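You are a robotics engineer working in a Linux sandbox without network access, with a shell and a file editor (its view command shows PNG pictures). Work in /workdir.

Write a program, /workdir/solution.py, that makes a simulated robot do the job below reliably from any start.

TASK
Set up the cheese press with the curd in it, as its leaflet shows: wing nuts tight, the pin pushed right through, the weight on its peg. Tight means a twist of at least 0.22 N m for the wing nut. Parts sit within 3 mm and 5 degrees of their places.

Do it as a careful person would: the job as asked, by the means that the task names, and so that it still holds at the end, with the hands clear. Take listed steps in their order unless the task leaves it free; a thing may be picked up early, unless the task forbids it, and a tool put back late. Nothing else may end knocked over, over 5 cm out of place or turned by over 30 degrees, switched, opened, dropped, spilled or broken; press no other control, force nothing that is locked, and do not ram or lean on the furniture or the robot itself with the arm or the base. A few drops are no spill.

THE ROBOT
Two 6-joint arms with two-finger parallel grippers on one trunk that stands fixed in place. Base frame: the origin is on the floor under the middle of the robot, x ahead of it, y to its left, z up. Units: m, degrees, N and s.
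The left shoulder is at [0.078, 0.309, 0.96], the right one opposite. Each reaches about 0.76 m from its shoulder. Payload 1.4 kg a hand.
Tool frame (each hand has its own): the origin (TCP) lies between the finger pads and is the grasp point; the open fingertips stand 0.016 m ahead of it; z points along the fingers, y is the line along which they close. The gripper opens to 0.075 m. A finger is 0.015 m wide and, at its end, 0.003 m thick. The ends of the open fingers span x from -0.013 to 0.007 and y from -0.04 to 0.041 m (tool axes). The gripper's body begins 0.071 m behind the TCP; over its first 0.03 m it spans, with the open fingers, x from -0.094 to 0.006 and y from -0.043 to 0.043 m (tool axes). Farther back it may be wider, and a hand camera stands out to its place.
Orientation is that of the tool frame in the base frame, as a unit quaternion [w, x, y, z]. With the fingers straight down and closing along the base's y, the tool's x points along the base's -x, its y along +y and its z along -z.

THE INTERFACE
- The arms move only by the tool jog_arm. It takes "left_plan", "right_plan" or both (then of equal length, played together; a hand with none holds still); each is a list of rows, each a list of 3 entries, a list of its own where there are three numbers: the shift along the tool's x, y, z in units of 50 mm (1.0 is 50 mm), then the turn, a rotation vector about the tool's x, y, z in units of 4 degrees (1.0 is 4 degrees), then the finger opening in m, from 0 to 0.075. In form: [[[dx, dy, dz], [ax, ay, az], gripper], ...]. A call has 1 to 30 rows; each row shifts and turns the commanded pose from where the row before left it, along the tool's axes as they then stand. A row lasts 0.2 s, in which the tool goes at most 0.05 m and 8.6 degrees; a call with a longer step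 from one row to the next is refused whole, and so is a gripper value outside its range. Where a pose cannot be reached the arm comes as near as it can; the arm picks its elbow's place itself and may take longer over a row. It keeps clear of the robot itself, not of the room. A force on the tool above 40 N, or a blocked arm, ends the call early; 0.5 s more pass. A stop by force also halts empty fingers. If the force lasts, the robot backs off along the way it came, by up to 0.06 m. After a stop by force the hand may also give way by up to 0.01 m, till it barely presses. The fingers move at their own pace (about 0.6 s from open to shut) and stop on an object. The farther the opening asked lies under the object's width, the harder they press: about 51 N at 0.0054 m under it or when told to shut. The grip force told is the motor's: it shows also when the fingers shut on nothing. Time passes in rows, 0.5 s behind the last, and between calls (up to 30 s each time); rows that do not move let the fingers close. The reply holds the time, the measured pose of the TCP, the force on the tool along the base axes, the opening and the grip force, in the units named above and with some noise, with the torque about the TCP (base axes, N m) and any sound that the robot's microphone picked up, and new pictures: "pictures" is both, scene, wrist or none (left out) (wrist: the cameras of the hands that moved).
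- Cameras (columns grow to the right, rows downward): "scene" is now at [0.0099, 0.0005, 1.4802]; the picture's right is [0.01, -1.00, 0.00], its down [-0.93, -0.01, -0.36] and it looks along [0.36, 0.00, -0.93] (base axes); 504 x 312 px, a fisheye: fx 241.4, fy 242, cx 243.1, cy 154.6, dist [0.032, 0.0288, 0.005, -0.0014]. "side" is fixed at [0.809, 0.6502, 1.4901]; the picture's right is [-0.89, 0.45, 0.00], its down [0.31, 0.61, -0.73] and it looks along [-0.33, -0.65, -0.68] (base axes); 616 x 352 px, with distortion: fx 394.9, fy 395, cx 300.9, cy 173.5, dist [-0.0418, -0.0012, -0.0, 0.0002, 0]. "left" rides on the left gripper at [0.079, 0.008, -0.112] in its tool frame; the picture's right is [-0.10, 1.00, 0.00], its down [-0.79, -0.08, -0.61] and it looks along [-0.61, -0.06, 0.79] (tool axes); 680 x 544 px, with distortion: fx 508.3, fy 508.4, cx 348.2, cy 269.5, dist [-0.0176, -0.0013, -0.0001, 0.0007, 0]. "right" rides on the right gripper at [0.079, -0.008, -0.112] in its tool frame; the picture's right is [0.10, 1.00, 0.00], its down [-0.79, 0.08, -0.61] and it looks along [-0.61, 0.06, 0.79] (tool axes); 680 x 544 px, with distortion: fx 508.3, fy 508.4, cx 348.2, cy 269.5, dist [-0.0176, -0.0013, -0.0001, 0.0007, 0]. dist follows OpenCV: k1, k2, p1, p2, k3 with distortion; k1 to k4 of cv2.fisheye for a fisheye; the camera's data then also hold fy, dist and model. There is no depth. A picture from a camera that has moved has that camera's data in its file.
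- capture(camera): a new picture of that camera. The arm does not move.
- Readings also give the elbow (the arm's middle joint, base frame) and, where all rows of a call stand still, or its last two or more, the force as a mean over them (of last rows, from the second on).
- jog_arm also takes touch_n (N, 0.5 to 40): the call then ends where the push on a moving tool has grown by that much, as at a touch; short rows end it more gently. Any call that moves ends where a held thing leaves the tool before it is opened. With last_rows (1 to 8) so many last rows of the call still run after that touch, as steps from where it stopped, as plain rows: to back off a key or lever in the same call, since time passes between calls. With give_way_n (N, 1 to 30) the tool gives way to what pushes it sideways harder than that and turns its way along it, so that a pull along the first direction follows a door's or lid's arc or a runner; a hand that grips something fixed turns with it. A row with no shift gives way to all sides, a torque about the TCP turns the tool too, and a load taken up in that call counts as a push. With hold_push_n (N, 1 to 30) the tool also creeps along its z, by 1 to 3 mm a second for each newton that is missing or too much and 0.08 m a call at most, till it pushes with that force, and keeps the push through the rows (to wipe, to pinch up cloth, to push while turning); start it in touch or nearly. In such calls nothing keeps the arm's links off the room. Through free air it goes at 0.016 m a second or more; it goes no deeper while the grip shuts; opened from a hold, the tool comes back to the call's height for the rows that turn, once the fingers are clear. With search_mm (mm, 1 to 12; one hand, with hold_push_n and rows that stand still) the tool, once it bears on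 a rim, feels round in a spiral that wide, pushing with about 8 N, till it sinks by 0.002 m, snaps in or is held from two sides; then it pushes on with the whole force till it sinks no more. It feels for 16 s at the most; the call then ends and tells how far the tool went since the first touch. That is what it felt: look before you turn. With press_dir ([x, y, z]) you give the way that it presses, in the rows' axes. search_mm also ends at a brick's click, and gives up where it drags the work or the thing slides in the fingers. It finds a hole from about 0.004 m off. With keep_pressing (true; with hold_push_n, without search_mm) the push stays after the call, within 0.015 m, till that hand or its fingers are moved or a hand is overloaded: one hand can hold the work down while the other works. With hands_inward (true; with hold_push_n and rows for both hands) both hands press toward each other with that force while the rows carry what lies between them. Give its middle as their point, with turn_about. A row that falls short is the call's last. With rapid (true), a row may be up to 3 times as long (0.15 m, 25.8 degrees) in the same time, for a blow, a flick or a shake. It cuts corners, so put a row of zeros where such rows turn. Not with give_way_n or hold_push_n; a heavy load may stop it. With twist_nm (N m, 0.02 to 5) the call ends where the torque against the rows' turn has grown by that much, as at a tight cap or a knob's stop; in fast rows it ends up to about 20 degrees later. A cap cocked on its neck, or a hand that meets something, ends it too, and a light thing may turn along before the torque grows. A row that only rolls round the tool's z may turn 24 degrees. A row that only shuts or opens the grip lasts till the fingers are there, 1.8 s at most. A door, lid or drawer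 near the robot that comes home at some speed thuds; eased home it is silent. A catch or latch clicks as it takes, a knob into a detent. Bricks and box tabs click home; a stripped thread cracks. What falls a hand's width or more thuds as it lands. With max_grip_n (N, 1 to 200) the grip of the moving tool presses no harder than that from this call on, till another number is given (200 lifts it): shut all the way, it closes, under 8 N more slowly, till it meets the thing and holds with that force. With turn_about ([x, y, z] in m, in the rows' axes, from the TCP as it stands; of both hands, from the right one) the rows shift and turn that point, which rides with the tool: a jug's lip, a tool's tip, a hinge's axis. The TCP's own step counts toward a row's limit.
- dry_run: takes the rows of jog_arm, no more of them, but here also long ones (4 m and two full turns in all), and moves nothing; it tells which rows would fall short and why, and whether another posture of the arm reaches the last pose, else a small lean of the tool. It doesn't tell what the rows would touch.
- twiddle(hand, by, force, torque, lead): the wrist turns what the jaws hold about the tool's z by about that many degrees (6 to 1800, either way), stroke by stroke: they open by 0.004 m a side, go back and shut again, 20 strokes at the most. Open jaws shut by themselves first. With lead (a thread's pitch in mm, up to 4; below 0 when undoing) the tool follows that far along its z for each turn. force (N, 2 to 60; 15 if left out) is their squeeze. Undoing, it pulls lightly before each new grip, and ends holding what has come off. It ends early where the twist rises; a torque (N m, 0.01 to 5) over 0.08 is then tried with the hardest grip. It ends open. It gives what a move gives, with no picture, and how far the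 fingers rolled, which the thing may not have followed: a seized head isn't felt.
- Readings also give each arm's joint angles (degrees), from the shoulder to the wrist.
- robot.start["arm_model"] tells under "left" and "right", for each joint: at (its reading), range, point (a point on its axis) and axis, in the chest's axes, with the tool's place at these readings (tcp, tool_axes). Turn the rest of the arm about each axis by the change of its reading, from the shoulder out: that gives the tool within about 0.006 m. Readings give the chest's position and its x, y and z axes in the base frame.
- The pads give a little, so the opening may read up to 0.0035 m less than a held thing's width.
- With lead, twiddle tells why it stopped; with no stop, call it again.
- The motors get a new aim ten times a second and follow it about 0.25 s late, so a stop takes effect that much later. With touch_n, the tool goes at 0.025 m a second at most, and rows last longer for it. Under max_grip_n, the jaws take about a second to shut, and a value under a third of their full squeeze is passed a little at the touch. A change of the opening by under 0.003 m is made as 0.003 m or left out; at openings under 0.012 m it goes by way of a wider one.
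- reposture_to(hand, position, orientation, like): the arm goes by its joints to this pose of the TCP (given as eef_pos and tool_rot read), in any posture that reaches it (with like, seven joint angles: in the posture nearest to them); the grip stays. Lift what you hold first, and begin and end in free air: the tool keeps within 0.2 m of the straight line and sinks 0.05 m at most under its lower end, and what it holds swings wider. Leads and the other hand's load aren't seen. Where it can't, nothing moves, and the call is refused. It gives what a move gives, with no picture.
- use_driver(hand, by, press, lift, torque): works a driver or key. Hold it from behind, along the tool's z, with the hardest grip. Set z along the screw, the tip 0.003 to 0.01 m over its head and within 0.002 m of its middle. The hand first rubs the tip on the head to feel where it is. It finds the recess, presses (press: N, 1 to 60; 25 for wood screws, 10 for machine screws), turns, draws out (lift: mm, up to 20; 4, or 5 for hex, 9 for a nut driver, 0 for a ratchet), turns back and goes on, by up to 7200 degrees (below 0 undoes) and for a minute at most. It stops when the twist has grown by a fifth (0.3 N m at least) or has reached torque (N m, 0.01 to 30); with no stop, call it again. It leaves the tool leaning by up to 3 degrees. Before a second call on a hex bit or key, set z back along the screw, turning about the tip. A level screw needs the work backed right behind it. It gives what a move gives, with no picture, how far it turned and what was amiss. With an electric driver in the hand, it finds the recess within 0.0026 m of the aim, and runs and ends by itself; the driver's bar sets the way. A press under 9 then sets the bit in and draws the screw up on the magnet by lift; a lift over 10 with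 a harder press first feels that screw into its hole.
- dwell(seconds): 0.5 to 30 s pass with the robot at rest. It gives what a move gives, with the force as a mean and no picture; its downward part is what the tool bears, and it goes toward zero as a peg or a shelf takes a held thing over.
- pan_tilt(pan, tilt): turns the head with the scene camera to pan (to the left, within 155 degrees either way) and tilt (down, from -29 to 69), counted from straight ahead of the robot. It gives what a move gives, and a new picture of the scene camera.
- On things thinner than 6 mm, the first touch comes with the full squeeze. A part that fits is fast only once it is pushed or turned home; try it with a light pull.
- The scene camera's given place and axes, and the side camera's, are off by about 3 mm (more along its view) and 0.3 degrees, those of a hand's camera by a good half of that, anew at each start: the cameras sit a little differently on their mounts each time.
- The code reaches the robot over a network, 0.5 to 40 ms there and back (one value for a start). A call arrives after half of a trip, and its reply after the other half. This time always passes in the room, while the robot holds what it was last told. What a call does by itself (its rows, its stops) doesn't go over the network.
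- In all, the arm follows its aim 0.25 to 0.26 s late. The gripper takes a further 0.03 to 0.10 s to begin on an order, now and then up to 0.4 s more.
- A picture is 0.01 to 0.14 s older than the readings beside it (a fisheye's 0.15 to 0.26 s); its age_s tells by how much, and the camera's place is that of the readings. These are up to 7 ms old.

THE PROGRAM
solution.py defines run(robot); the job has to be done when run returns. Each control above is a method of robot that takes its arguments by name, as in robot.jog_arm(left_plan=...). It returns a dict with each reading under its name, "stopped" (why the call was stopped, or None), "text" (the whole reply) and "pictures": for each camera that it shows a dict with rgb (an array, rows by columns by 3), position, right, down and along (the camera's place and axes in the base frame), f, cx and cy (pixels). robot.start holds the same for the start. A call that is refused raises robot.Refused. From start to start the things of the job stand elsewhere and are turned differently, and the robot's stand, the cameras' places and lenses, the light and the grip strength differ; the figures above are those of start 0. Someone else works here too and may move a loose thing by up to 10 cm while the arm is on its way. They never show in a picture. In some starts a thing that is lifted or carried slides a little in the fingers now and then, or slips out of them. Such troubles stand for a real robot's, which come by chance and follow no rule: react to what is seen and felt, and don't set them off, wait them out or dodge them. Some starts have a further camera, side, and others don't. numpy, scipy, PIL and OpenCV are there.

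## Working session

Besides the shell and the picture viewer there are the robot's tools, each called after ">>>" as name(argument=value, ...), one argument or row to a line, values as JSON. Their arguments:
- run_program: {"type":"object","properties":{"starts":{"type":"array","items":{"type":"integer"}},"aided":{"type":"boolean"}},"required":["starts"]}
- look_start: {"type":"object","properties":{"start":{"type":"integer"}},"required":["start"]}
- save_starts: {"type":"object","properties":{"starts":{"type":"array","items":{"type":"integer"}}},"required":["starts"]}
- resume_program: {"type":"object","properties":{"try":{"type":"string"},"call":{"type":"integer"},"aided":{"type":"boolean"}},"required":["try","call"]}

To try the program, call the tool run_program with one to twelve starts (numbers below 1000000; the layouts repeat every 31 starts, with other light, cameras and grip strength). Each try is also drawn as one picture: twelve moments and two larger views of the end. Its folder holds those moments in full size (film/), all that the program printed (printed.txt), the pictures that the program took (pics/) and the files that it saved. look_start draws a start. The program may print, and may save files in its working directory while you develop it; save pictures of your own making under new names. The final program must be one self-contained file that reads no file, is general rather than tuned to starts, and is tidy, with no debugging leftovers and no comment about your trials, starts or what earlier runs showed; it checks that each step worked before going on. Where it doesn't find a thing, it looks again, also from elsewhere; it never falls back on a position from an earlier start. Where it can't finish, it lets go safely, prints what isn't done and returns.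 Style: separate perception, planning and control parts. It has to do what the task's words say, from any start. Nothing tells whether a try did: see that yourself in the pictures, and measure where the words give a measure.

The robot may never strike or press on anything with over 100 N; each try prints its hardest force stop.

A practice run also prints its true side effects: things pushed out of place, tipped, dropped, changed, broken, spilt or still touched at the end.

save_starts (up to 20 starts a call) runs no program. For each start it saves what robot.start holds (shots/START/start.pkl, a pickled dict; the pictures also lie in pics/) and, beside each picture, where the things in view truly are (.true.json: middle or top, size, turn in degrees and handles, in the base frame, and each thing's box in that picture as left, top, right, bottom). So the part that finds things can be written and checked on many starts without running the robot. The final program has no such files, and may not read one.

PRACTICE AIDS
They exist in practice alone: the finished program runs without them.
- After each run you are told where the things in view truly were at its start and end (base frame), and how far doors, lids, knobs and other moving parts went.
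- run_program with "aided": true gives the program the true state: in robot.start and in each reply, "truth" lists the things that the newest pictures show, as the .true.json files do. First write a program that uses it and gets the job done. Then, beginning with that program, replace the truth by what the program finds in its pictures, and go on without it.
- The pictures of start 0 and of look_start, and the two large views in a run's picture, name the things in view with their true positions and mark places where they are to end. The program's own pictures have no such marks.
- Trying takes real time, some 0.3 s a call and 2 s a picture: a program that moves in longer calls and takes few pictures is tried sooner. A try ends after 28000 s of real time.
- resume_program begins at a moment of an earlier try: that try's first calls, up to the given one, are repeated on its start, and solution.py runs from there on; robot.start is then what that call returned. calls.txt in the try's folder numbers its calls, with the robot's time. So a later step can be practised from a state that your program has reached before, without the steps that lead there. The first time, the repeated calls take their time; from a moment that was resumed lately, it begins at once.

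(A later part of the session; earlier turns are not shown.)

```bash
cd /workdir; cat runs/067_start29/log.txt | grep -v 'stroke \|catch\|settle\|anchor' | sed 's/  */ /g' | cut -c1-170 | head -50
```

```text
297 inspect lever True at [ 728.7 -278.6 763.3] yaw 83.4 tilt 18.3
297 plan lever right pinch 39 cost 48.3 tilt 57 -> stage
297 rake lever right cost 65.7 at [ 4.4 6. 30.8] way [ 10.6 91.3 -0. -78.8 -13.7 0. ] q [ 7.4 67.6 78.1 -24.2 94.3 -87.2] tilt 60
360 reach True miss [-0.7 -0.2 0.6]
362 haul miss [ -7.4 -0.9 -19.2] tip [ 726.6 -266.5 761.2]
366 haul miss [ -8.3 -4. -22.9] tip [ 736.3 -178.3 757.2]
371 haul miss [ -8. -6.2 -28.6] tip [ 657.7 -194.3 751.5]
387 inspect lever True at [ 748.7 -282. 747. ] yaw 85.2 tilt 90.0
387 plan NONE
387 rake lever right cost 68.6 at [85.6 15. 12.6] way [ 3.8 45.8 0. -78.2 -16.9 0. ] q [ 3.7 75.9 63.6 -18. 85.7 87.7] tilt 60
427 reach True miss [ 0.5 1.5 -0.3]
429 haul miss [0.8 0.1 0.6] tip [ 752.2 -195.5 754.6]
432 haul miss [ 3.3 -8.5 0.4] tip [ 758.4 -158.4 754.3]
436 haul miss [ -4.2 0.1 -11.9] tip [ 672.7 -166.6 741.9]
449 inspect lever True at [ 727.1 -254.9 747. ] yaw 100.8 tilt 90.0
449 plan NONE
449 rake lever right cost 61.7 at [ 5.1 15. 12.6] way [-25.8 135.6 -0. -76.8 -22.4 0. ] q [-0.7 69.4 63.6 3.6 86.5 86.6] tilt 45
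491 reach True miss [-0.6 1. 0.3]
493 haul miss [1.5 0.3 1.2] tip [ 723.1 -253.1 755.1]
500 haul miss [ -7. 0.7 -12.1] tip [ 688.4 -117.3 741.4]
504 haul miss [ -7. 2.8 -11.7] tip [ 611.7 -137.4 741.9]
517 inspect lever True at [ 719.1 -208.7 747. ] yaw 100.4 tilt 90.0
517 plan NONE
517 rake lever right cost 60.9 at [ 5.1 15. 12.6] way [-16.7 90.5 -0. -76.8 -22.5 0. ] q [ 3.4 68.7 65.1 2.8 86.4 86.6] tilt 45
564 reach True miss [ 0.8 -0.2 1.5]
565 haul miss [2.9 0.1 1.7] tip [ 716.2 -205.8 753.9]
570 haul miss [ 0.9 -1.9 -1.9] tip [ 697.4 -117.3 750.3]
574 haul miss [ -3.3 1.1 -10.4] tip [ 616.2 -136.9 741.6]
588 inspect lever True at [ 720.3 -241. 747.2] yaw 106.5 tilt 88.2
588 plan NONE
588 rake lever right cost 60.1 at [ 5.1 15. 13.1] way [-39.1 132.3 0. -76.3 -24.2 0. ] q [ 0.5 67.9 66.7 2. 86.4 86.5] tilt 45
646 reach True miss [0.6 1.4 0.1]
648 haul miss [ 1.1 -0.2 0.1] tip [ 715.8 -238.9 754.5]
655 haul miss [ -4.9 -2. -12.1] tip [ 670.4 -108.4 742. ]
659 haul miss [ -5.6 0.1 -12.2] tip [ 593.5 -130.4 742.1]
683 inspect lever True at [ 719.6 -233.6 747. ] yaw 106.5 tilt 89.2
683 plan NONE
683 rake lever right cost 60.2 at [ 5.1 15. 12.8] way [-39.2 132.3 0. -76. -25. 0. ] q [ 1.1 67.9 66.6 1.9 86.4 86.5] tilt 45
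729 reach True miss [-1.4 -0.8 -1.2]
730 haul miss [-1.1 -0.4 1. ] tip [ 710.3 -232.6 754.3]
737 haul miss [ 4.8 -2.3 0.5] tip [ 677.2 -102.4 754. ]
741 haul miss [ -5.1 -0.5 -11.1] tip [ 590.8 -125.7 741.9]
753 inspect lever True at [ 710.2 -190.5 744.8] yaw 110.6 tilt 89.1
753 plan NONE
753 rake lever right cost 58.8 at [ 5.1 15. 12.8] way [-32.3 86.1 -0. -76.1 -24.7 0. ] q [ 5. 69.5 60. 12. 86.7 86.3] tilt 40
811 reach True miss [ 1. 0.2 -0.8]
813 haul miss [-1. -0. 1.7] tip [ 699. -190.1 753.9]
818 haul miss [ 7.4 -5.7 1.8] tip [ 675.4 -110. 754.3]
822 haul miss [3. 3. 2.7] tip [ 594.7 -125.7 755.1]
825 END True 0
```

```bash
cd /workdir && export OMP_NUM_THREADS=1 OPENBLAS_NUM_THREADS=1 && cat > tmp/e6.py <<'EOF'
import sys; sys.path.insert(0,'dev')
from ed import *
sub('80','''            for first, last in zip(stops, stops[1:]):
                self.rig.haul(arm, first, last, -2.2 * Z, 0.005)
''','''            for first, last, press in zip(stops, stops[1:], (2, 5.5, 5.5)):
                self.rig.haul(arm, first, last, -press * Z, 0.005)
''')
EOF
python tmp/e6.py; sed -i 's/range(7)/range(5)/' dev/x_lever.py; ./build.sh dev/harness.py dev/x_lever.py
```

```text
(no output)
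```

>>> resume_program(
  try="062_start29",
  call=141,
)

```text
start 29: the program ran to its end; ended at 465 s after 57 calls; force stops 0; side effects: none; picture: runs/068_start29/film.png
truly, at the start (base frame, m): cheese press base middle [0.509, -0.081, 0.817], turned -154.0 degrees; whey dish middle [0.678, 0.372, 0.757], turned -4.0 degrees; cheese mould middle [0.602, 0.136, 0.776], turned -128.0 degrees; cheese curd middle [0.54, 0.23, 0.77], turned 95.0 degrees; round follower middle [0.504, 0.116, 0.763], turned 111.0 degrees; press pillar middle [0.689, 0.106, 0.796], turned -127.0 degrees; press pillar middle [0.396, 0.427, 0.753], turned -1.0 degrees; press bridge middle [0.597, -0.459, 0.78], turned 96.0 degrees; press plunger middle [0.482, 0.395, 0.749], turned 173.0 degrees; press lever middle [0.729, -0.277, 0.764], turned 84.0 degrees; pivot pin middle [0.391, -0.316, 0.753], turned -124.0 degrees; iron weight middle [0.461, -0.47, 0.764], turned -90.0 degrees; wing nut middle [0.504, -0.258, 0.752], turned -107.0 degrees; wing nut middle [0.506, -0.381, 0.759], turned -90.0 degrees; lever board middle [0.551, -0.399, 0.745], turned -90.0 degrees; curd board middle [0.545, 0.23, 0.753], turned -90.0 degrees
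truly, at the end (base frame, m): cheese press base middle [0.397, -0.064, 0.817], turned -89.0 degrees; whey dish middle [0.678, 0.372, 0.757], turned -4.0 degrees; cheese mould middle [0.602, 0.136, 0.776], turned -128.0 degrees; cheese curd middle [0.54, 0.23, 0.77], turned 95.0 degrees; round follower middle [0.499, 0.121, 0.763], turned 102.0 degrees; press pillar middle [0.689, 0.106, 0.796], turned -127.0 degrees; press pillar middle [0.396, 0.427, 0.753], turned -1.0 degrees; press bridge middle [0.597, -0.459, 0.78], turned 96.0 degrees; press plunger middle [0.482, 0.395, 0.749], turned 173.0 degrees; press lever middle [0.713, -0.227, 0.756], turned 91.0 degrees; pivot pin middle [0.391, -0.316, 0.753], turned -124.0 degrees; iron weight middle [0.461, -0.47, 0.764], turned -90.0 degrees; wing nut middle [0.504, -0.258, 0.752], turned -107.0 degrees; wing nut middle [0.506, -0.381, 0.759], turned -90.0 degrees; lever board middle [0.551, -0.399, 0.745], turned -90.0 degrees; curd board middle [0.545, 0.23, 0.753], turned -90.0 degrees
resume /workdir/runs/062_start29/ck_290.8_3reach.pkl 290.8 off 0.3 mm
END False 2
```

```bash
cd /workdir; cat runs/068_start29/log.txt | grep -v 'stroke \|catch\|settle\|anchor' | sed 's/  */ /g' | cut -c1-170 | head -50
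```

```text
297 inspect lever True at [ 728.6 -278.5 763.3] yaw 83.4 tilt 18.4
297 plan lever right pinch 39 cost 48.4 tilt 57 -> stage
297 rake lever right cost 65.7 at [ 4.4 6. 30.8] way [ 10.6 91.3 -0. -78.8 -13.7 0. ] q [ 7.4 67.6 78.1 -24.2 94.3 -87.2] tilt 60
343 reach True miss [-1.2 -0.1 0.6]
345 haul miss [-0. 0.2 1.7] tip [ 727. -268.6 770.8]
350 haul miss [ -1.6 -20.1 -6.9] tip [ 735.8 -198.5 761.7]
354 haul miss [-11.2 -8.5 -26.7] tip [ 647. -199.9 741.4]
377 inspect lever True at [ 719.6 -239.4 760.8] yaw -89.5 tilt 9.5
377 plan lever right pinch 40 cost 24.8 tilt 50 -> stage
391 !! While lever: the right arm does not reach <pick>reach_for>stroke>reaching>.
401 inspect base True at [396. -64.6 817.6] yaw -89.1 tilt 0.0
420 inspect lever True at [ 709.7 -264.2 756.9] yaw -89.9 tilt 57.5
420 plan lever right pinch 17 cost 12.2 tilt 42 -> stage
430 reach False miss [-10.8 4.7 -11.2]
440 inspect lever True at [ 718.7 -227.4 767.9] yaw -89.8 tilt 14.4
440 plan lever right pinch 40 cost 26.3 tilt 46 -> stage
449 !! While lever: the right arm does not reach <pick>reach_for>stroke>reaching>.
460 inspect base True at [396.3 -64.5 817.5] yaw -89.0 tilt 0.0
464 END False 2
```

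```bash
cd /workdir && grep 'catch\|inspect' runs/068_start29/log.txt | sed 's/  */ /g' | tail -n 16 | cut -c1-100; python - <<'EOF'
import glob,cv2,numpy as np
c=[l.split() for l in open('runs/068_start29/calls.txt')]
fs=sorted(glob.glob('runs/068_start29/pics/*_right.png')); print(len(fs), [f.split('/')[-1][:3] for f in fs])
ims=[cv2.resize(cv2.imread(f),(408,326)) for f in fs[-16:]]
while len(ims)%4: ims.append(0*ims[0])
cv2.imwrite('tmp/a.png',np.vstack([np.hstack(ims[i:i+4]) for i in range(0,len(ims),4)]))
EOF
```

```text
333 v1 catch lever 0.72 moved [-0.1 1.6 0.7]
336 v2 catch lever 0.78 moved [-0.1 0. -0. ]
339 v3 catch lever 0.74 moved [0. 0. 0.]
343 v4 catch lever 0.73 moved [-0.2 0. 0.1]
377 v5 catch lever 0.54 moved [-0.8 0.8 1.6]
377 inspect lever True at [ 719.6 -239.4 760.8] yaw -89.5 tilt 9.5
388 v6 catch lever 0.69 moved [3.4 2.1 0.5]
391 v7 catch lever 0.68 moved [-0.2 1.2 -0.7]
401 inspect base True at [396. -64.6 817.6] yaw -89.1 tilt 0.0
412 v8 catch lever 0.45 moved [-0.8 0.4 0.2]
420 v9 catch lever 0.70 moved [-3.1 3.1 1.4]
420 inspect lever True at [ 709.7 -264.2 756.9] yaw -89.9 tilt 57.5
430 v10 catch lever 0.61 moved [-15.3 -9.9 7.4]
440 inspect lever True at [ 718.7 -227.4 767.9] yaw -89.8 tilt 14.4
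449 v11 catch lever 0.72 moved [-6.8 0.5 3.8]
460 inspect base True at [396.3 -64.5 817.5] yaw -89.0 tilt 0.0
22 ['172', '174', '177', '179', '181', '184', '194', '196', '199', '201', '203', '207', '209', '212', '214', '217', '219', '222', '224', '227', '230', '232']
```

View /workdir/tmp/a.png

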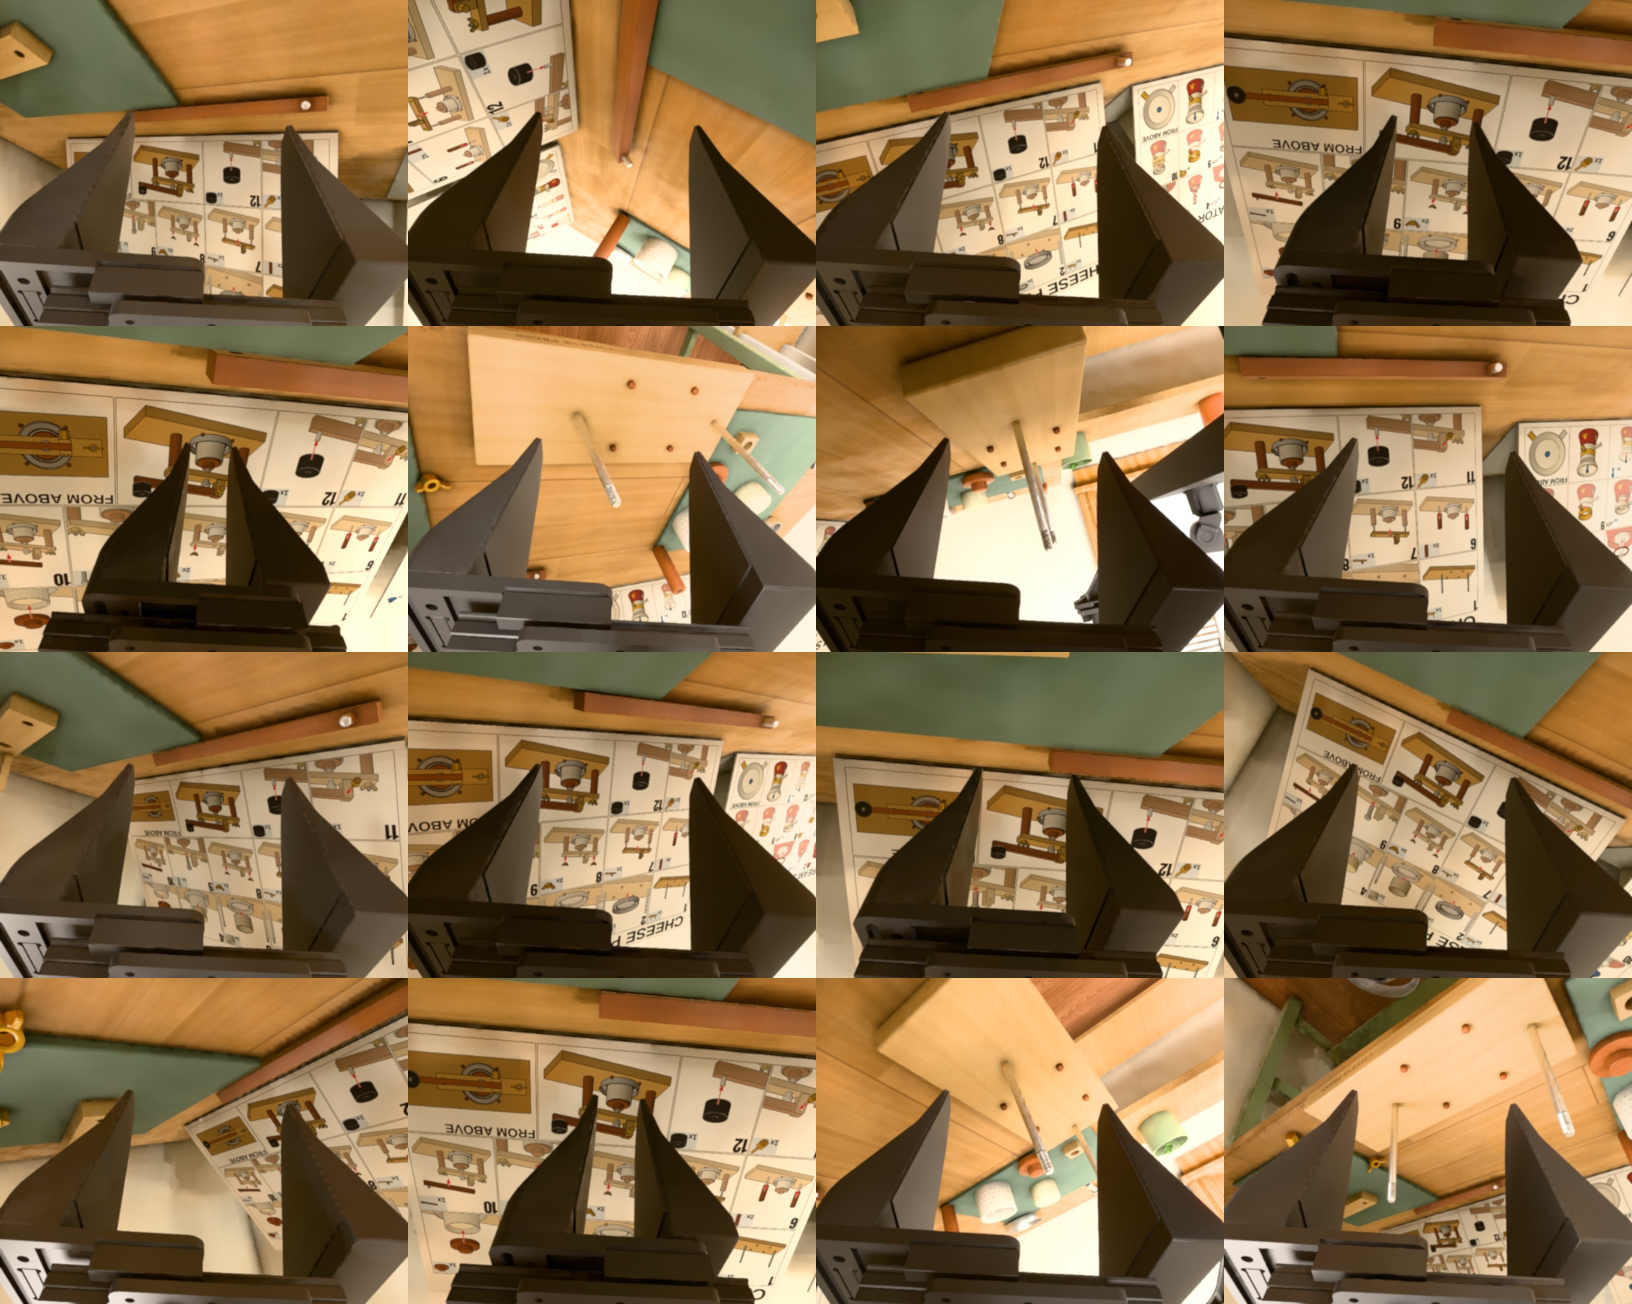

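```bash
cd /workdir && sed -n 83,185p src/24_search.py | cut -c1-170
```

```text
FREE, LEVEL = spread_of(4, 8), spread_of([5, 5, 0.05], [0.02, 0.02, 5])
LOCATED = spread_of([3, 3, 1.2], [1.5, 1.5, 4])


class Search:
    """Finds things on the table by their colours and edges in a set of views."""

    CELL = 0.006
    LEVELS = np.array([0.005, 0.014, 0.023, 0.031, 0.041, 0.054, 0.075])

    def __init__(self, scene, sheets, cells):
        self.scene, self.sheets = scene, sheets
        self.low, self.cells = cells.min(axis=0) - 0.16, cells
        self.size = tuple(np.round((cells.max(axis=0) + 0.16 - self.low) / self.CELL).astype(int) + 1)
        self.ground = scene.ground(cells)
        voxels = np.dstack([np.repeat(cells[:, None], len(self.LEVELS), 1), self.ground[:, None] + self.LEVELS])
        self.pixels = [s.view.lens.index(carry(inverse(s.view.pose()), voxels)) for s in sheets]

    def slots(self, places):
        return tuple(np.moveaxis(np.round((places - self.low) / self.CELL).astype(int), -1, 0))

    def evidence(self, stuff):
        """For each cell and level, how well the views agree that this stuff is there."""
        labels = np.array([sheet.labels.ravel()[pixels] for sheet, pixels in zip(self.sheets, self.pixels)])
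        volume = np.zeros(self.size + (len(self.LEVELS),), np.float32)
        volume[self.slots(self.cells)] = likeness(stuff)[labels].sum(axis=0) / (np.sum(labels != UNKNOWN, axis=0) + 1)
        return volume

    def guesses(self, kind):
        """Resting poses that fill the evidence and leave little of it round them; some for each rest."""
        shape, poses = SHAPES[kind], []
        volume = self.evidence(shape.stuff)
        strength = cv2.blur(volume.max(axis=2), (2, 2))[self.slots(self.cells)]
        seeds = np.argsort(-strength)[:2500]
        seeds = seeds[strength[seeds] >= min(0.3 * strength.max(), strength.max())]
        for number, down in enumerate(RESTS[kind]):
            rest, found = resting(kind, down), []
            patterns = [(np.maximum(volume, -0.2), *self.pattern(shape, rest))]
            if kind == "base":
                studs = np.c_[STUDS * MM, np.full(4, 0.031)]
                patterns.append((cv2.dilate(self.evidence("red"), np.ones((2, 2))), studs, np.full(4, 0.25)))
            upright = kind in ROUND and not down[0]
            for yaw in [0] if upright else spaced(0, 2 * np.pi, min(0.5, 0.008 / shape.reach + 0.02)):
                scores = sum(self.gather(filled, seeds, spin(turn(Z * yaw), probes)) @ weights
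                             for filled, probes, weights in patterns)
                found += [(scores[i], seeds[i], yaw) for i in np.argsort(-scores)[:60 if upright else 8]]
            kept = []
            for _, cell, yaw in sorted(found, reverse=True)[:400]:
                pose = shift([*self.cells[cell], self.ground[cell]]) @ turn(Z * yaw) @ rest
                near = [other for other in kept if norm(carry(other, shape.middle) - carry(pose, shape.middle)) < 0.025]
                if len(kept) < (3 if number else 6) and len(near) < 2 and all(unlike(kind, pose, o) for o in near):
                    kept.append(pose)
            poses += kept
        return poses

    def pattern(self, shape, rest):
        """Places inside a resting shape and round it, and how much the evidence at each counts."""
        span = spaced(*both(shape.reach + 0.008), max(0.004, shape.reach / 12))
        probes = grid(span, span, self.LEVELS)
        local = carry(inverse(rest), probes)
        gaps = np.min([s.distance(local) for s in shape.solids if s.stuff == shape.stuff], axis=0)
        if shape.shiny:
            gaps[shape.distance(carry(inverse(rest), probes + 0.014 * Z)) < 0] = 1
        inner, outer = (at_most(probes[pick], 60)[0]
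                        for pick in (gaps < MM, (shape.distance(local) > 0.005) & (gaps < 0.012)))
        return np.vstack([inner, outer]), np.repeat([1 / len(inner), -0.6 / len(outer)], [len(inner), len(outer)])

    def gather(self, volume, seeds, probes):
        offsets = np.round(probes[:, :2] / self.CELL).astype(int)
        rows, columns = (at[:, None] + by for at, by in zip(self.slots(self.cells[seeds]), offsets.T))
        levels = np.searchsorted(self.LEVELS, probes[:, 2] - MM)
        return volume[rows.clip(0, self.size[0] - 1), columns.clip(0, self.size[1] - 1), levels]

    def best_sheets(self, shape, pose, count):
        areas = [s.colour_score(shape, (inverse(s.view.pose()) @ pose)[None], 30)[1] for s in self.sheets]
        return [self.sheets[i] for i in np.argsort(areas)[::-1][:count] if areas[i] > 0]

    def score(self, shape, poses, sheets):
        """How well each pose fits, and what a perfect fit of the first would give."""
        scores, full = np.zeros(len(poses)), 1
        for sheet in sheets:
            part, most = sheet.scores(shape, inverse(sheet.view.pose()) @ poses)
            scores, full = scores + part, full + most
        return scores, full

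    def polish(self, kind, pose, rounds):
        shape = SHAPES[kind]
        sheets, middle = self.best_sheets(shape, pose, 5), carry(pose, shape.middle)
        swing, flat = min(16, 0.65 / shape.reach), 0.001 if kind in FLAT else 1
        stretch = pose[:3, :3] * (1 + 9 * np.ptp(shape.bounds, axis=0)) @ pose[:3, :3].T

        def moved(steps):
            turns = steps[..., 3:] - (kind in ROUND) * (steps[..., 3:] @ pose[:3, 2])[..., None] * pose[:3, 2]
            return shift(steps[..., :3] @ stretch) @ turn(turns, middle) @ pose

        spread = spread_of([3, 3, 3 * flat], [swing * flat, swing * flat, swing])
        return moved(climb(lambda steps, _: self.score(shape, moved(steps), sheets)[0], spread, self.scene.rng, rounds))

    def likelihood(self, kind, pose):
        """Parts mostly stand upright, and none floats."""
        corners = carry(pose, SHAPES[kind].corners)
```

```bash
cd /workdir && export OMP_NUM_THREADS=1 OPENBLAS_NUM_THREADS=1 && cat > tmp/t11.py <<'EOF'
import sys; sys.path[:0] = ['/workdir/dev', '/workdir/tmp']
from hlib import *
import hlib, glob, re
P = hlib._print
def d(t): p = t.pose(); return f'{(t.middle()/MM).round()} yaw {np.arctan2(p[1,0], p[0,0])/DEG:.0f} tilt {angle_between(p[:3,2], Z)/DEG:.0f}'
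for n in (5, 8, 9):
    sc, views, (t,), _, _ = undump('runs/068_start29/v%03d.pkl' % n)
    P(n, 'was', d(t), '%.2f' % sc.fit(t, views), 'tint %.2f' % sc.tint(t, views))
    for roll in (-15, 0, 15):
        t.assume(shift([0.713, -0.227, 0.757]) @ turn(Z * 91 * DEG) @ turn(X * roll * DEG) @ shift(-t.shape.middle), FREE)
        f = sc.catch(t, views); P('   true', d(t), '%.2f' % f, 'tint %.2f' % sc.tint(t, views))
    sc.things.remove(t); cells = sc.cells(Search.CELL)
    s = Search(sc, sc.sheets(views), cells[norm(cells - t.middle()[:2]) < 0.04]); f, fit = s.find('lever'); P('   find', d(f), '%.2f' % fit)
EOF
python tmp/t11.py
```

```text
5 was [ 720. -239.  761.] yaw -89 tilt 10 0.54 tint 0.40
   true [ 709. -230.  762.] yaw 90 tilt 18 0.44 tint 0.12
   true [ 720. -229.  760.] yaw 91 tilt 11 0.55 tint 0.38
   true [ 708. -228.  759.] yaw 91 tilt 23 0.47 tint 0.26
   find [ 722. -240.  755.] yaw -89 tilt 11 0.50
8 was [ 713. -252.  769.] yaw -89 tilt 1 0.45 tint 0.02
   true [ 710. -228.  757.] yaw 89 tilt 57 0.79 tint 0.40
   true [ 712. -228.  755.] yaw 90 tilt 57 0.82 tint 0.46
   true [ 719. -228.  757.] yaw 90 tilt 33 0.46 tint 0.05
   find [ 720. -245.  760.] yaw -91 tilt 2 0.40
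9 was [ 710. -264.  757.] yaw -90 tilt 57 0.70 tint 0.30
   true [ 711. -228.  756.] yaw 89 tilt 57 0.80 tint 0.38
   true [ 712. -227.  755.] yaw 90 tilt 51 0.68 tint 0.57
   true [ 722. -229.  755.] yaw 89 tilt 30 0.56 tint 0.05
   find [ 723. -231.  759.] yaw -89 tilt 0 0.42
```

```bash
cd /workdir && export OMP_NUM_THREADS=1 OPENBLAS_NUM_THREADS=1 && sed -n 186,222p src/24_search.py | cut -c1-170; sed -i 's/"plunger": \[-Z, X - 0.08 \* Z, Z\], "lever": \[-Z, Y, -Y\],/"plunger": [-Z, X - 0.08 * Z, Z],\n         "lever": [-Z, Y, -Y, Y - Z, -Y - Z],/' src/10_parts.py; ./build.sh dev/harness.py dev/x_lever.py; python tmp/t11.py | grep -v true
```

```text
        gap = np.min(corners[:, 2] - self.scene.ground(corners[:, :2]))
        upright = -spin(pose @ symmetries(kind), RESTS[kind][0])[:, 2].min()
        posture = np.interp(upright, [-0.8, -0.4, 0.4, 0.8], [0.7, 0.88, 0.88, 1])
        return posture * np.interp(abs(gap), [0.004, 0.015], [1, 0.6])

    def laid_flat(self, kind, pose):
        """The same place, but in the nearest rest on what is under it."""
        shape = SHAPES[kind]
        downs = np.vstack([spin(pose @ symmetries(kind), unit(down)) for down in RESTS[kind]])
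        middle = carry(pose, shape.middle)
        level = turn(align(downs[np.argmin(downs[:, 2])], -Z), middle) @ pose
        corners = carry(level, shape.corners)
        return shift(Z * (self.scene.ground(middle[None, :2])[0] - corners[:, 2].min())) @ level

    def rough_fit(self, kind, pose):
        (score,), full = self.score(SHAPES[kind], pose[None], self.sheets)
        return score / (full + 500) * self.likelihood(kind, pose)

    def fitted(self, kind, pose, spread):
        """A thing fitted to the edges near a pose, and how well it fits, from nought to about one."""
        thing = Thing(kind, pose, spread)
        views = [sheet.view for sheet in self.best_sheets(thing.shape, pose, 6)]
        adjust(views, [thing], [thing.error], reaches=(6, 3))
        edges = support(matches_of(views, [thing], self.scene.things, 3)) * self.likelihood(kind, thing.pose())
        return thing, 0.7 * edges + 0.3 * self.rough_fit(kind, thing.pose())

    def best_of(self, kind, poses):
        found = [(None, 0)]
        for pose in poses:
            if kind not in FLAT:
                found.append(self.fitted(kind, pose, FREE))
            thing, fit = self.fitted(kind, pose if kind in FLAT else self.laid_flat(kind, pose), LEVEL)
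            found.append((thing, fit + 0.02))
        return max(found, key=lambda entry: entry[1])

    def find(self, kind):
        """The best fitting thing of a kind, and how well it fits."""
5 was [ 720. -239.  761.] yaw -89 tilt 10 0.54 tint 0.40
   find [ 722. -240.  755.] yaw -89 tilt 11 0.50
8 was [ 713. -252.  769.] yaw -89 tilt 1 0.45 tint 0.02
   find [ 701. -255.  762.] yaw -91 tilt 57 0.73
9 was [ 710. -264.  757.] yaw -90 tilt 57 0.70 tint 0.30
   find [ 714. -228.  754.] yaw 90 tilt 56 0.86
```

```bash
cd /workdir && export OMP_NUM_THREADS=1 OPENBLAS_NUM_THREADS=1 && sed -n 222,232p src/24_search.py | cut -c1-170; cat > tmp/t12.py <<'EOF'
import sys; sys.path[:0] = ['/workdir/dev', '/workdir/tmp']
from hlib import *
import hlib, glob, re, time
P = hlib._print
def d(p): return f'{(carry(p, Z*0.019)/MM).round()} yaw {np.arctan2(p[1,0], p[0,0])/DEG:.0f} tilt {angle_between(p[:3,2], Z)/DEG:.0f}'
for n in (5, 8, 9):
    sc, views, (t,), _, _ = undump('runs/068_start29/v%03d.pkl' % n)
    sc.things.remove(t); cells = sc.cells(Search.CELL)
    s = Search(sc, sc.sheets(views), cells[norm(cells - t.middle()[:2]) < 0.04]); f, fit = s.find('lever'); P(n, '   find', d(f.pose()), '%.2f' % fit)
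    if n == 9: f = t
    slides = shift(np.outer(np.linspace(-0.04, 0.04, 33), X))
    for ax in (0*X, X, Y, Z):
        poses = f.pose() @ turn(ax * np.pi, Z * 0.011) @ slides
        sco = s.score(f.shape, poses, s.sheets)[0]; t0 = time.time()
        ev = []
        for p in poses:
            ms = matches_of(views, [Thing('lever', p, LOCATED)], sc.things, 3); ev.append((support(ms) - 0.5) * (extent(ms) + 8))
        P('    ', ax, d(poses[np.argmax(sco)]), '%.0f' % sco.max(), '|', d(poses[np.argmax(ev)]), '%.1f' % max(ev), '%.1fs' % (time.time() - t0))
EOF
python tmp/t12.py
```

```text
        """The best fitting thing of a kind, and how well it fits."""
        guesses = sorted(self.guesses(kind), key=lambda pose: -self.rough_fit(kind, pose))[:10]
        poses = sorted((self.polish(kind, pose, 3) for pose in guesses), key=lambda pose: -self.rough_fit(kind, pose))
        best = self.best_of(kind, [self.polish(kind, pose, 5) for pose in poses[:4]])
        if best[0]:
            axes = {"nut": [X, -X], "base": [Z], "bridge": [Z], "lever": [X, Y, Z]}.get(kind, [X])
            axes = [] if kind in EITHER_END + ("board", "holder") else axes
            middle = SHAPES[kind].solids[0].corners.mean(axis=0)
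            others = [best[0].pose() @ turn(axis * (90 if kind == "nut" else 180) * DEG, middle) for axis in axes]
            best = max(best, self.best_of(kind, others), key=lambda entry: entry[1])
        return best
5    find [ 720. -240.  761.] yaw -89 tilt 10 0.55
     [0. 0. 0.] [ 720. -245.  761.] yaw -89 tilt 10 26251 | [ 720. -242.  761.] yaw -89 tilt 10 27.4 0.4s
     [1. 0. 0.] [ 717. -237.  745.] yaw -89 tilt 170 19739 | [ 717. -242.  745.] yaw -89 tilt 170 29.6 0.4s
     [0. 1. 0.] [ 717. -232.  745.] yaw 91 tilt 170 19042 | [ 717. -250.  745.] yaw 91 tilt 170 24.3 0.4s
     [0. 0. 1.] [ 720. -232.  761.] yaw 91 tilt 10 27433 | [ 720. -250.  760.] yaw 91 tilt 10 25.8 0.4s
8    find [ 714. -229.  754.] yaw 92 tilt 48 0.66
     [0. 0. 0.] [ 714. -229.  754.] yaw 92 tilt 48 36250 | [ 714. -229.  754.] yaw 92 tilt 48 -19.0 0.3s
     [1. 0. 0.] [ 725. -199.  743.] yaw 92 tilt 132 21849 | [ 726. -229.  743.] yaw 92 tilt 132 -10.8 0.2s
     [0. 1. 0.] [ 726. -229.  743.] yaw -88 tilt 132 18671 | [ 726. -229.  743.] yaw -88 tilt 132 -10.7 0.2s
     [0. 0. 1.] [ 715. -269.  754.] yaw -88 tilt 48 20224 | [ 715. -269.  754.] yaw -88 tilt 48 -16.5 0.2s
9    find [ 709. -232.  757.] yaw 90 tilt 57 0.82
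     [0. 0. 0.] [ 710. -257.  757.] yaw -90 tilt 57 32947 | [ 710. -229.  757.] yaw -90 tilt 57 108.1 0.3s
     [1. 0. 0.] [ 723. -227.  748.] yaw -90 tilt 123 31839 | [ 723. -229.  748.] yaw -90 tilt 123 125.0 0.3s
     [0. 1. 0.] [ 723. -237.  748.] yaw 90 tilt 123 34053 | [ 723. -229.  748.] yaw 90 tilt 123 126.4 0.3s
     [0. 0. 1.] [ 710. -229.  757.] yaw 90 tilt 57 58218 | [ 710. -229.  757.] yaw 90 tilt 57 119.4 0.3s
```

```bash
cd /workdir && export OMP_NUM_THREADS=1 OPENBLAS_NUM_THREADS=1 && cat > tmp/e7.py <<'EOF'
import sys; sys.path.insert(0,'dev')
from ed import *
s=open('src/24_search.py').read()
a=s.index('    def find(self, kind):'); b=s.index('        return best\n',a)+len('        return best\n')
s=s[:a]+'''    def turned_over(self, thing):
        """Poses with much the same outline as a thing's own; the lever is slid to where its peg fits, too."""
        middle, angle = thing.shape.solids[0].corners.mean(axis=0), (90 if thing.kind == "nut" else 180) * DEG
        slides = shift(np.outer(np.linspace(-0.04, 0.04, 33) if thing.kind == "lever" else [0], X))
        for axis in FLIPS.get(thing.kind, ()):
            poses = thing.pose() @ turn(axis * angle, middle) @ slides
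            yield poses[np.argmax(self.score(thing.shape, poses, self.sheets)[0])]

    def find(self, kind, expected=()):
        """The best fitting thing of a kind, and how well it fits."""
        guesses = sorted(self.guesses(kind), key=lambda pose: -self.rough_fit(kind, pose))[:10]
        poses = sorted((self.polish(kind, pose, 3) for pose in guesses), key=lambda pose: -self.rough_fit(kind, pose))
        best = self.best_of(kind, [*expected, *(self.polish(kind, pose, 5) for pose in poses[:4])])
        return max(best, self.best_of(kind, self.turned_over(best[0]) if best[0] else ()), key=lambda entry: entry[1])
'''+s[b:]
open('src/24_search.py','w').write(s)
sub('10','''FLIPS = {"mould": [X], "lever": [X, Y, Z]}''','''FLIPS = {"base": [Z], "bridge": [Z], "lever": [0 * X, X, Y, Z], "nut": [X, -X],
         **dict.fromkeys(("dish", "mould", "follower", "plunger", "pin"), [X])}''')
s=open('src/26_scene.py').read(); old=open('tmp/src_063/26_scene.py').read()
s=s[:s.index('    def right_way_round')]+old[old.index('    def mouth_found'):]
open('src/26_scene.py','w').write(s)
sub('26','''max(search.best_of(thing.kind, [thing.pose()]), search.find(thing.kind), key=lambda f: f[1])''','search.find(thing.kind, [thing.pose()])')
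sub('26','''        thing.assume(self.right_way_round(thing, views), LEVEL if thing.kind in FLAT else LOCATED)
''','''        pose = self.mouth_found(thing, views) if thing.kind == "mould" else thing.pose()
        thing.assume(pose, LEVEL if thing.kind in FLAT else LOCATED)
''')
EOF
python tmp/e7.py; ./build.sh dev/harness.py dev/x_lever.py; cat > tmp/t13.py <<'EOF'
import sys; sys.path[:0] = ['/workdir/dev', '/workdir/tmp']
from hlib import *
import hlib, glob, re, time
P = hlib._print
def d(p): return f'{(carry(p, Z*0.019)/MM).round()} yaw {np.arctan2(p[1,0], p[0,0])/DEG:.0f} roll {np.arctan2(p[2,1], p[2,2])/DEG:.0f}'
for r, n in [('068_start29', 5), ('068_start29', 8), ('068_start29', 9), ('065_start29', 9), ('065_start29', 18), ('065_start29', 33), ('062_start60', 30), ('052_start83', 329), ('055_start82', 343), ('055_start88', 369), ('058_start122', 343)]:
    sc, views, (t,), _, _ = undump(f'runs/{r}/v{n:03d}.pkl'); was = d(t.pose())
    fit = sc.locate(t, views, 0.04); P(r, n, was, '->', d(t.pose()), '%.2f' % fit)
EOF
python tmp/t13.py
```

```text
068_start29 5 [ 720. -239.  761.] yaw -89 roll -10 -> [ 712. -228.  756.] yaw 90 roll -56 0.81
068_start29 8 [ 713. -252.  769.] yaw -89 roll 0 -> [ 712. -228.  755.] yaw 90 roll -56 0.95
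068_start29 9 [ 710. -264.  757.] yaw -90 roll 57 -> [ 712. -227.  756.] yaw 90 roll -56 0.94
065_start29 9 [ 734. -275.  746.] yaw 88 roll 89 -> [ 718. -275.  746.] yaw 88 roll -91 0.84
065_start29 18 [ 699. -268.  763.] yaw 81 roll -92 -> [ 717. -269.  747.] yaw 90 roll -90 0.79
065_start29 33 [ 756. -266.  747.] yaw 97 roll -91 -> [ 771. -264.  747.] yaw 97 roll 90 0.81
062_start60 30 [ 744. -281.  759.] yaw 83 roll -0 -> [ 754. -282.  747.] yaw 82 roll 90 0.88
052_start83 329 [440.  21. 766.] yaw -166 roll 14 -> [440.  21. 766.] yaw -166 roll 14 0.00
055_start82 343 [ 721. -399.  773.] yaw 125 roll -1 -> [ 723. -398.  777.] yaw -51 roll 2 0.54
055_start88 369 [ 612. -363.  765.] yaw 84 roll 10 -> [ 614. -362.  764.] yaw 82 roll 10 0.80
058_start122 343 [ 758. -280.  747.] yaw 85 roll 89 -> [ 758. -280.  747.] yaw 85 roll 89 0.87
```

```bash
cd /workdir && export OMP_NUM_THREADS=1 OPENBLAS_NUM_THREADS=1 && grep -A7 'v343 catch' runs/055_start82/log.txt | sed 's/  */ /g' | cut -c1-120; S=400 python dev/hv.py 055_start82 343:w >/dev/null; cp tmp/a.png tmp/b.png;  S=400 python dev/hv.py 052_start83 329:w >/dev/null; python -c "
import cv2,numpy as np
a,b=cv2.imread('tmp/b.png'),cv2.imread('tmp/a.png'); cv2.imwrite('tmp/a.png',np.hstack([a[:,:800],b[:,:800]]))"
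```

```text
2078 v343 catch lever 0.62 moved [-7.3 -7.9 2.7]
2078 inspect lever True at [ 721. -398.8 772.5] yaw 125.2 tilt 2.2
2078 plan lever right pinch 20 cost 10.8 tilt 32 -> stage
2090 v344 catch lever 0.84 moved [-10.4 -6.9 -4.5]
2094 stroke 28 miss [ 3.3 -2.4 2.9]
2094 v345 catch lever 0.85 moved [-0.2 0.5 0. ]
2096 stroke 28 miss [ 2.4 -0.6 2.9]
2096 v346 catch lever 0.85 moved [ 0. 0.1 -0.2]
```

View /workdir/tmp/a.png

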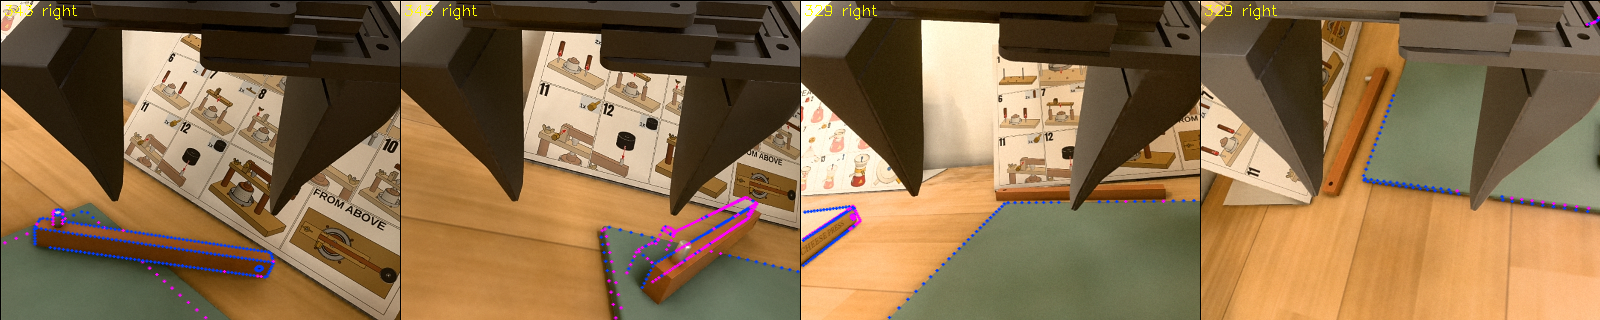

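```bash
cd /workdir && export OMP_NUM_THREADS=1 OPENBLAS_NUM_THREADS=1 && sed -i 's/self.things, 3)) < 0.3 and extent(matches) > 30/self.things, 3)) < 0.5 and extent(matches) > 30/' src/26_scene.py && ./build.sh dev/harness.py dev/x_lever.py && cat > tmp/t14.py <<'EOF'
import sys; sys.path[:0] = ['/workdir/dev', '/workdir/tmp']
from hlib import *
import hlib, glob, re, time
P = hlib._print
def d(t): p = t.pose(); return f'{(t.middle()/MM).round()} yaw {np.arctan2(p[1,0], p[0,0])/DEG:.0f} tilt {angle_between(p[:3,2], Z)/DEG:.0f}'
k = 0
for f in sorted(glob.glob('runs/05[58]_start*/log.txt')):
    L = open(f).read().split('\n')
    for a, b in zip(L, L[1:]):
        if (q := re.search(r'inspect (\w+) True', b)) and (m := re.search(r'v(\d+) catch ' + q[1], a)) and a.split()[0] == b.split()[0]:
            sc, views, (t,), _, _ = undump(f.replace('log.txt', 'v%03d.pkl' % int(m[1]))); was = d(t); f0 = sc.fit(t, views); bm = [x.middle() for x in sc.all('board')]; m0 = t.middle()
            fit = sc.locate(t, views, 0.04); mv = [norm(x.middle() - y) / MM for x, y in zip(sc.all('board'), bm)]; k += 1
            if max(mv) > 0 or norm(t.middle() - m0) > 0.002 or fit < 0.55: P(f[5:-8], m[1], q[1], was, '%.2f ->' % f0, d(t), '%.2f' % sc.fit(t, views), np.array(mv))
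P(k)
EOF
python tmp/t14.py
```

```text
055_start107 390 lever [ 665. -276.  771.] yaw -69 tilt 1 0.79 -> [ 667. -276.  770.] yaw -68 tilt 1 0.83 [0. 0.]
055_start81 461 lever [ 667. -346.  769.] yaw -118 tilt 0 0.71 -> [ 666. -340.  769.] yaw -119 tilt 1 0.67 [6.1 0. ]
055_start81 522 base [428.  93. 818.] yaw -124 tilt 0 0.65 -> [428.  93. 817.] yaw -124 tilt 0 0.65 [0.  1.8]
055_start82 343 lever [ 721. -399.  773.] yaw 125 tilt 2 0.62 -> [ 721. -396.  772.] yaw 125 tilt 2 0.61 [0. 4.]
055_start82 376 base [426. -81. 818.] yaw -68 tilt 0 0.73 -> [426. -82. 818.] yaw -69 tilt 0 0.74 [0.  2.9]
055_start88 369 lever [ 612. -363.  765.] yaw 84 tilt 11 0.72 -> [ 613. -358.  764.] yaw 82 tilt 12 0.80 [0. 4.]
058_start112 179 base [428.  59. 818.] yaw -129 tilt 0 0.71 -> [428.  59. 817.] yaw -129 tilt 0 0.71 [0.  4.6]
058_start120 18 mould [601.  73. 776.] yaw 0 tilt 0 0.77 -> [601.  71. 776.] yaw 0 tilt 0 0.78 [3.1 0. ]
058_start142 15 dish [591. 172. 759.] yaw -0 tilt 0 0.64 -> [589. 173. 761.] yaw -0 tilt 0 0.67 [0. 0.]
058_start142 372 lever [ 645. -596.  770.] yaw 100 tilt 0 0.82 -> [ 644. -598.  769.] yaw 100 tilt 0 0.83 [0.  2.1]
27
```

```bash
cd /workdir && export OMP_NUM_THREADS=1 OPENBLAS_NUM_THREADS=1 && sed -i 's/self.things, 3)) < 0.5 and extent(matches) > 30/self.things, 3)) < 0.35 and extent(matches) > 30/' src/26_scene.py && ./build.sh dev/harness.py dev/x_run.py && python tmp/s1.py 058 | cut -c1-200; python tmp/s1.py 055 | cut -c1-200; grep -h '!!' runs/058_*/log.txt | cut -c1-150
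```

```text
02 dis4 mou1 cur2 fol1 pil1 pil1 bri1 nut1 nut1 plu1 lev2 pin1 wei2
06 dis2 mou1 cur2 fol1 pil1 pil1 bri3 nut2 nut1 plu1 lev1 pin1 wei1
10 dis1 mou5 cur2 fol1 pil1 pil1 bri1 nut1 nut1 plu1 lev8! lev8 pin1 wei1
12 dis2 mou1 cur1 fol1 pil1 pil1 bri3 nut8! nut1 nut2 plu1 lev8 pin1 wei1
15 dis1 mou1 cur1 fol1 pil1 pil1 bri2 nut1 nut1 plu1 lev1 pin1 wei4
20 dis1 mou1 cur1 fol1 pil1 pil1 bri1 nut1 nut2 plu1 lev3 pin1 wei1
22 dis1 mou1 cur1 fol1 pil1 pil1 bri1 nut1 nut1 plu1
42 dis1 mou2 cur1 fol1 pil1 pil2 bri1 nut2 nut2 plu1 lev2 pin1 wei1
92 dis1 mou1 cur3 fol1 pil2 pil1 bri2 nut1 nut1 plu1 lev3 pin2 wei3
98 dis1 mou1 cur1 fol1 pil1 pil2 bri1 nut2 nut1 plu1 lev2 pin1 wei1
04 dis1 mou1 cur1 fol1 pil1 pil3 bri1 nut1 nut1 plu1 lev1 pin1 wei1
05 dis2 mou1 cur1 fol1 pil1 pil1 bri1 nut2 nut3 plu1 lev1 pin1 wei3
07 dis1 mou1 cur1 fol1 pil1 pil1 bri1 nut1 nut8! nut2 plu2 lev8! lev5 pin1 wei2
08 dis2 mou1 cur1 fol1 pil1 pil1 bri2 nut1 nut1 plu1 lev3 pin1 wei1
09 dis1 mou1 cur1 fol1 pil1 pil1 bri1 nut1 nut1 plu1 lev7 pin1 wei1
11 dis1 mou1 cur1 fol1 pil1 pil2 bri2 nut1 nut3
81 dis1 mou1 cur1 fol1 pil1 pil1 bri1 nut3 nut1 plu2 lev5 pin1!
82 dis2 mou1 cur1 fol1 pil1 pil1 bri1 nut1 nut1 plu1 lev1 pin1 wei1
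88 dis2 mou1 cur1 fol1 pil1 pil1 bri2 nut1 nut1 plu1 lev1 pin1 wei1
89 dis1 mou1 cur8! cur8!
2420 !! While fitting the lever: the lever does not go into its place <insert>.
201 !! While bringing the base within reach: a move was stopped: stopped in row 5 (left hand): the force on the tool passed its limit at 40 N (the rea
1215 !! While tightening the nut: the nut does not go into its place <install>insert>.
2349 !! While fitting the lever: the right arm does not reach <fetch>pick>reach_for>stroke>reaching>.
2372 !! While fitting the lever: no hand can take the lever <fetch>plan>.
2422 !! While fitting the lever: no hand can take the lever <fetch>plan>.
622 !! While fitting the pillar: the pillar is not in the hand as it should be <fetch>pick>.
```

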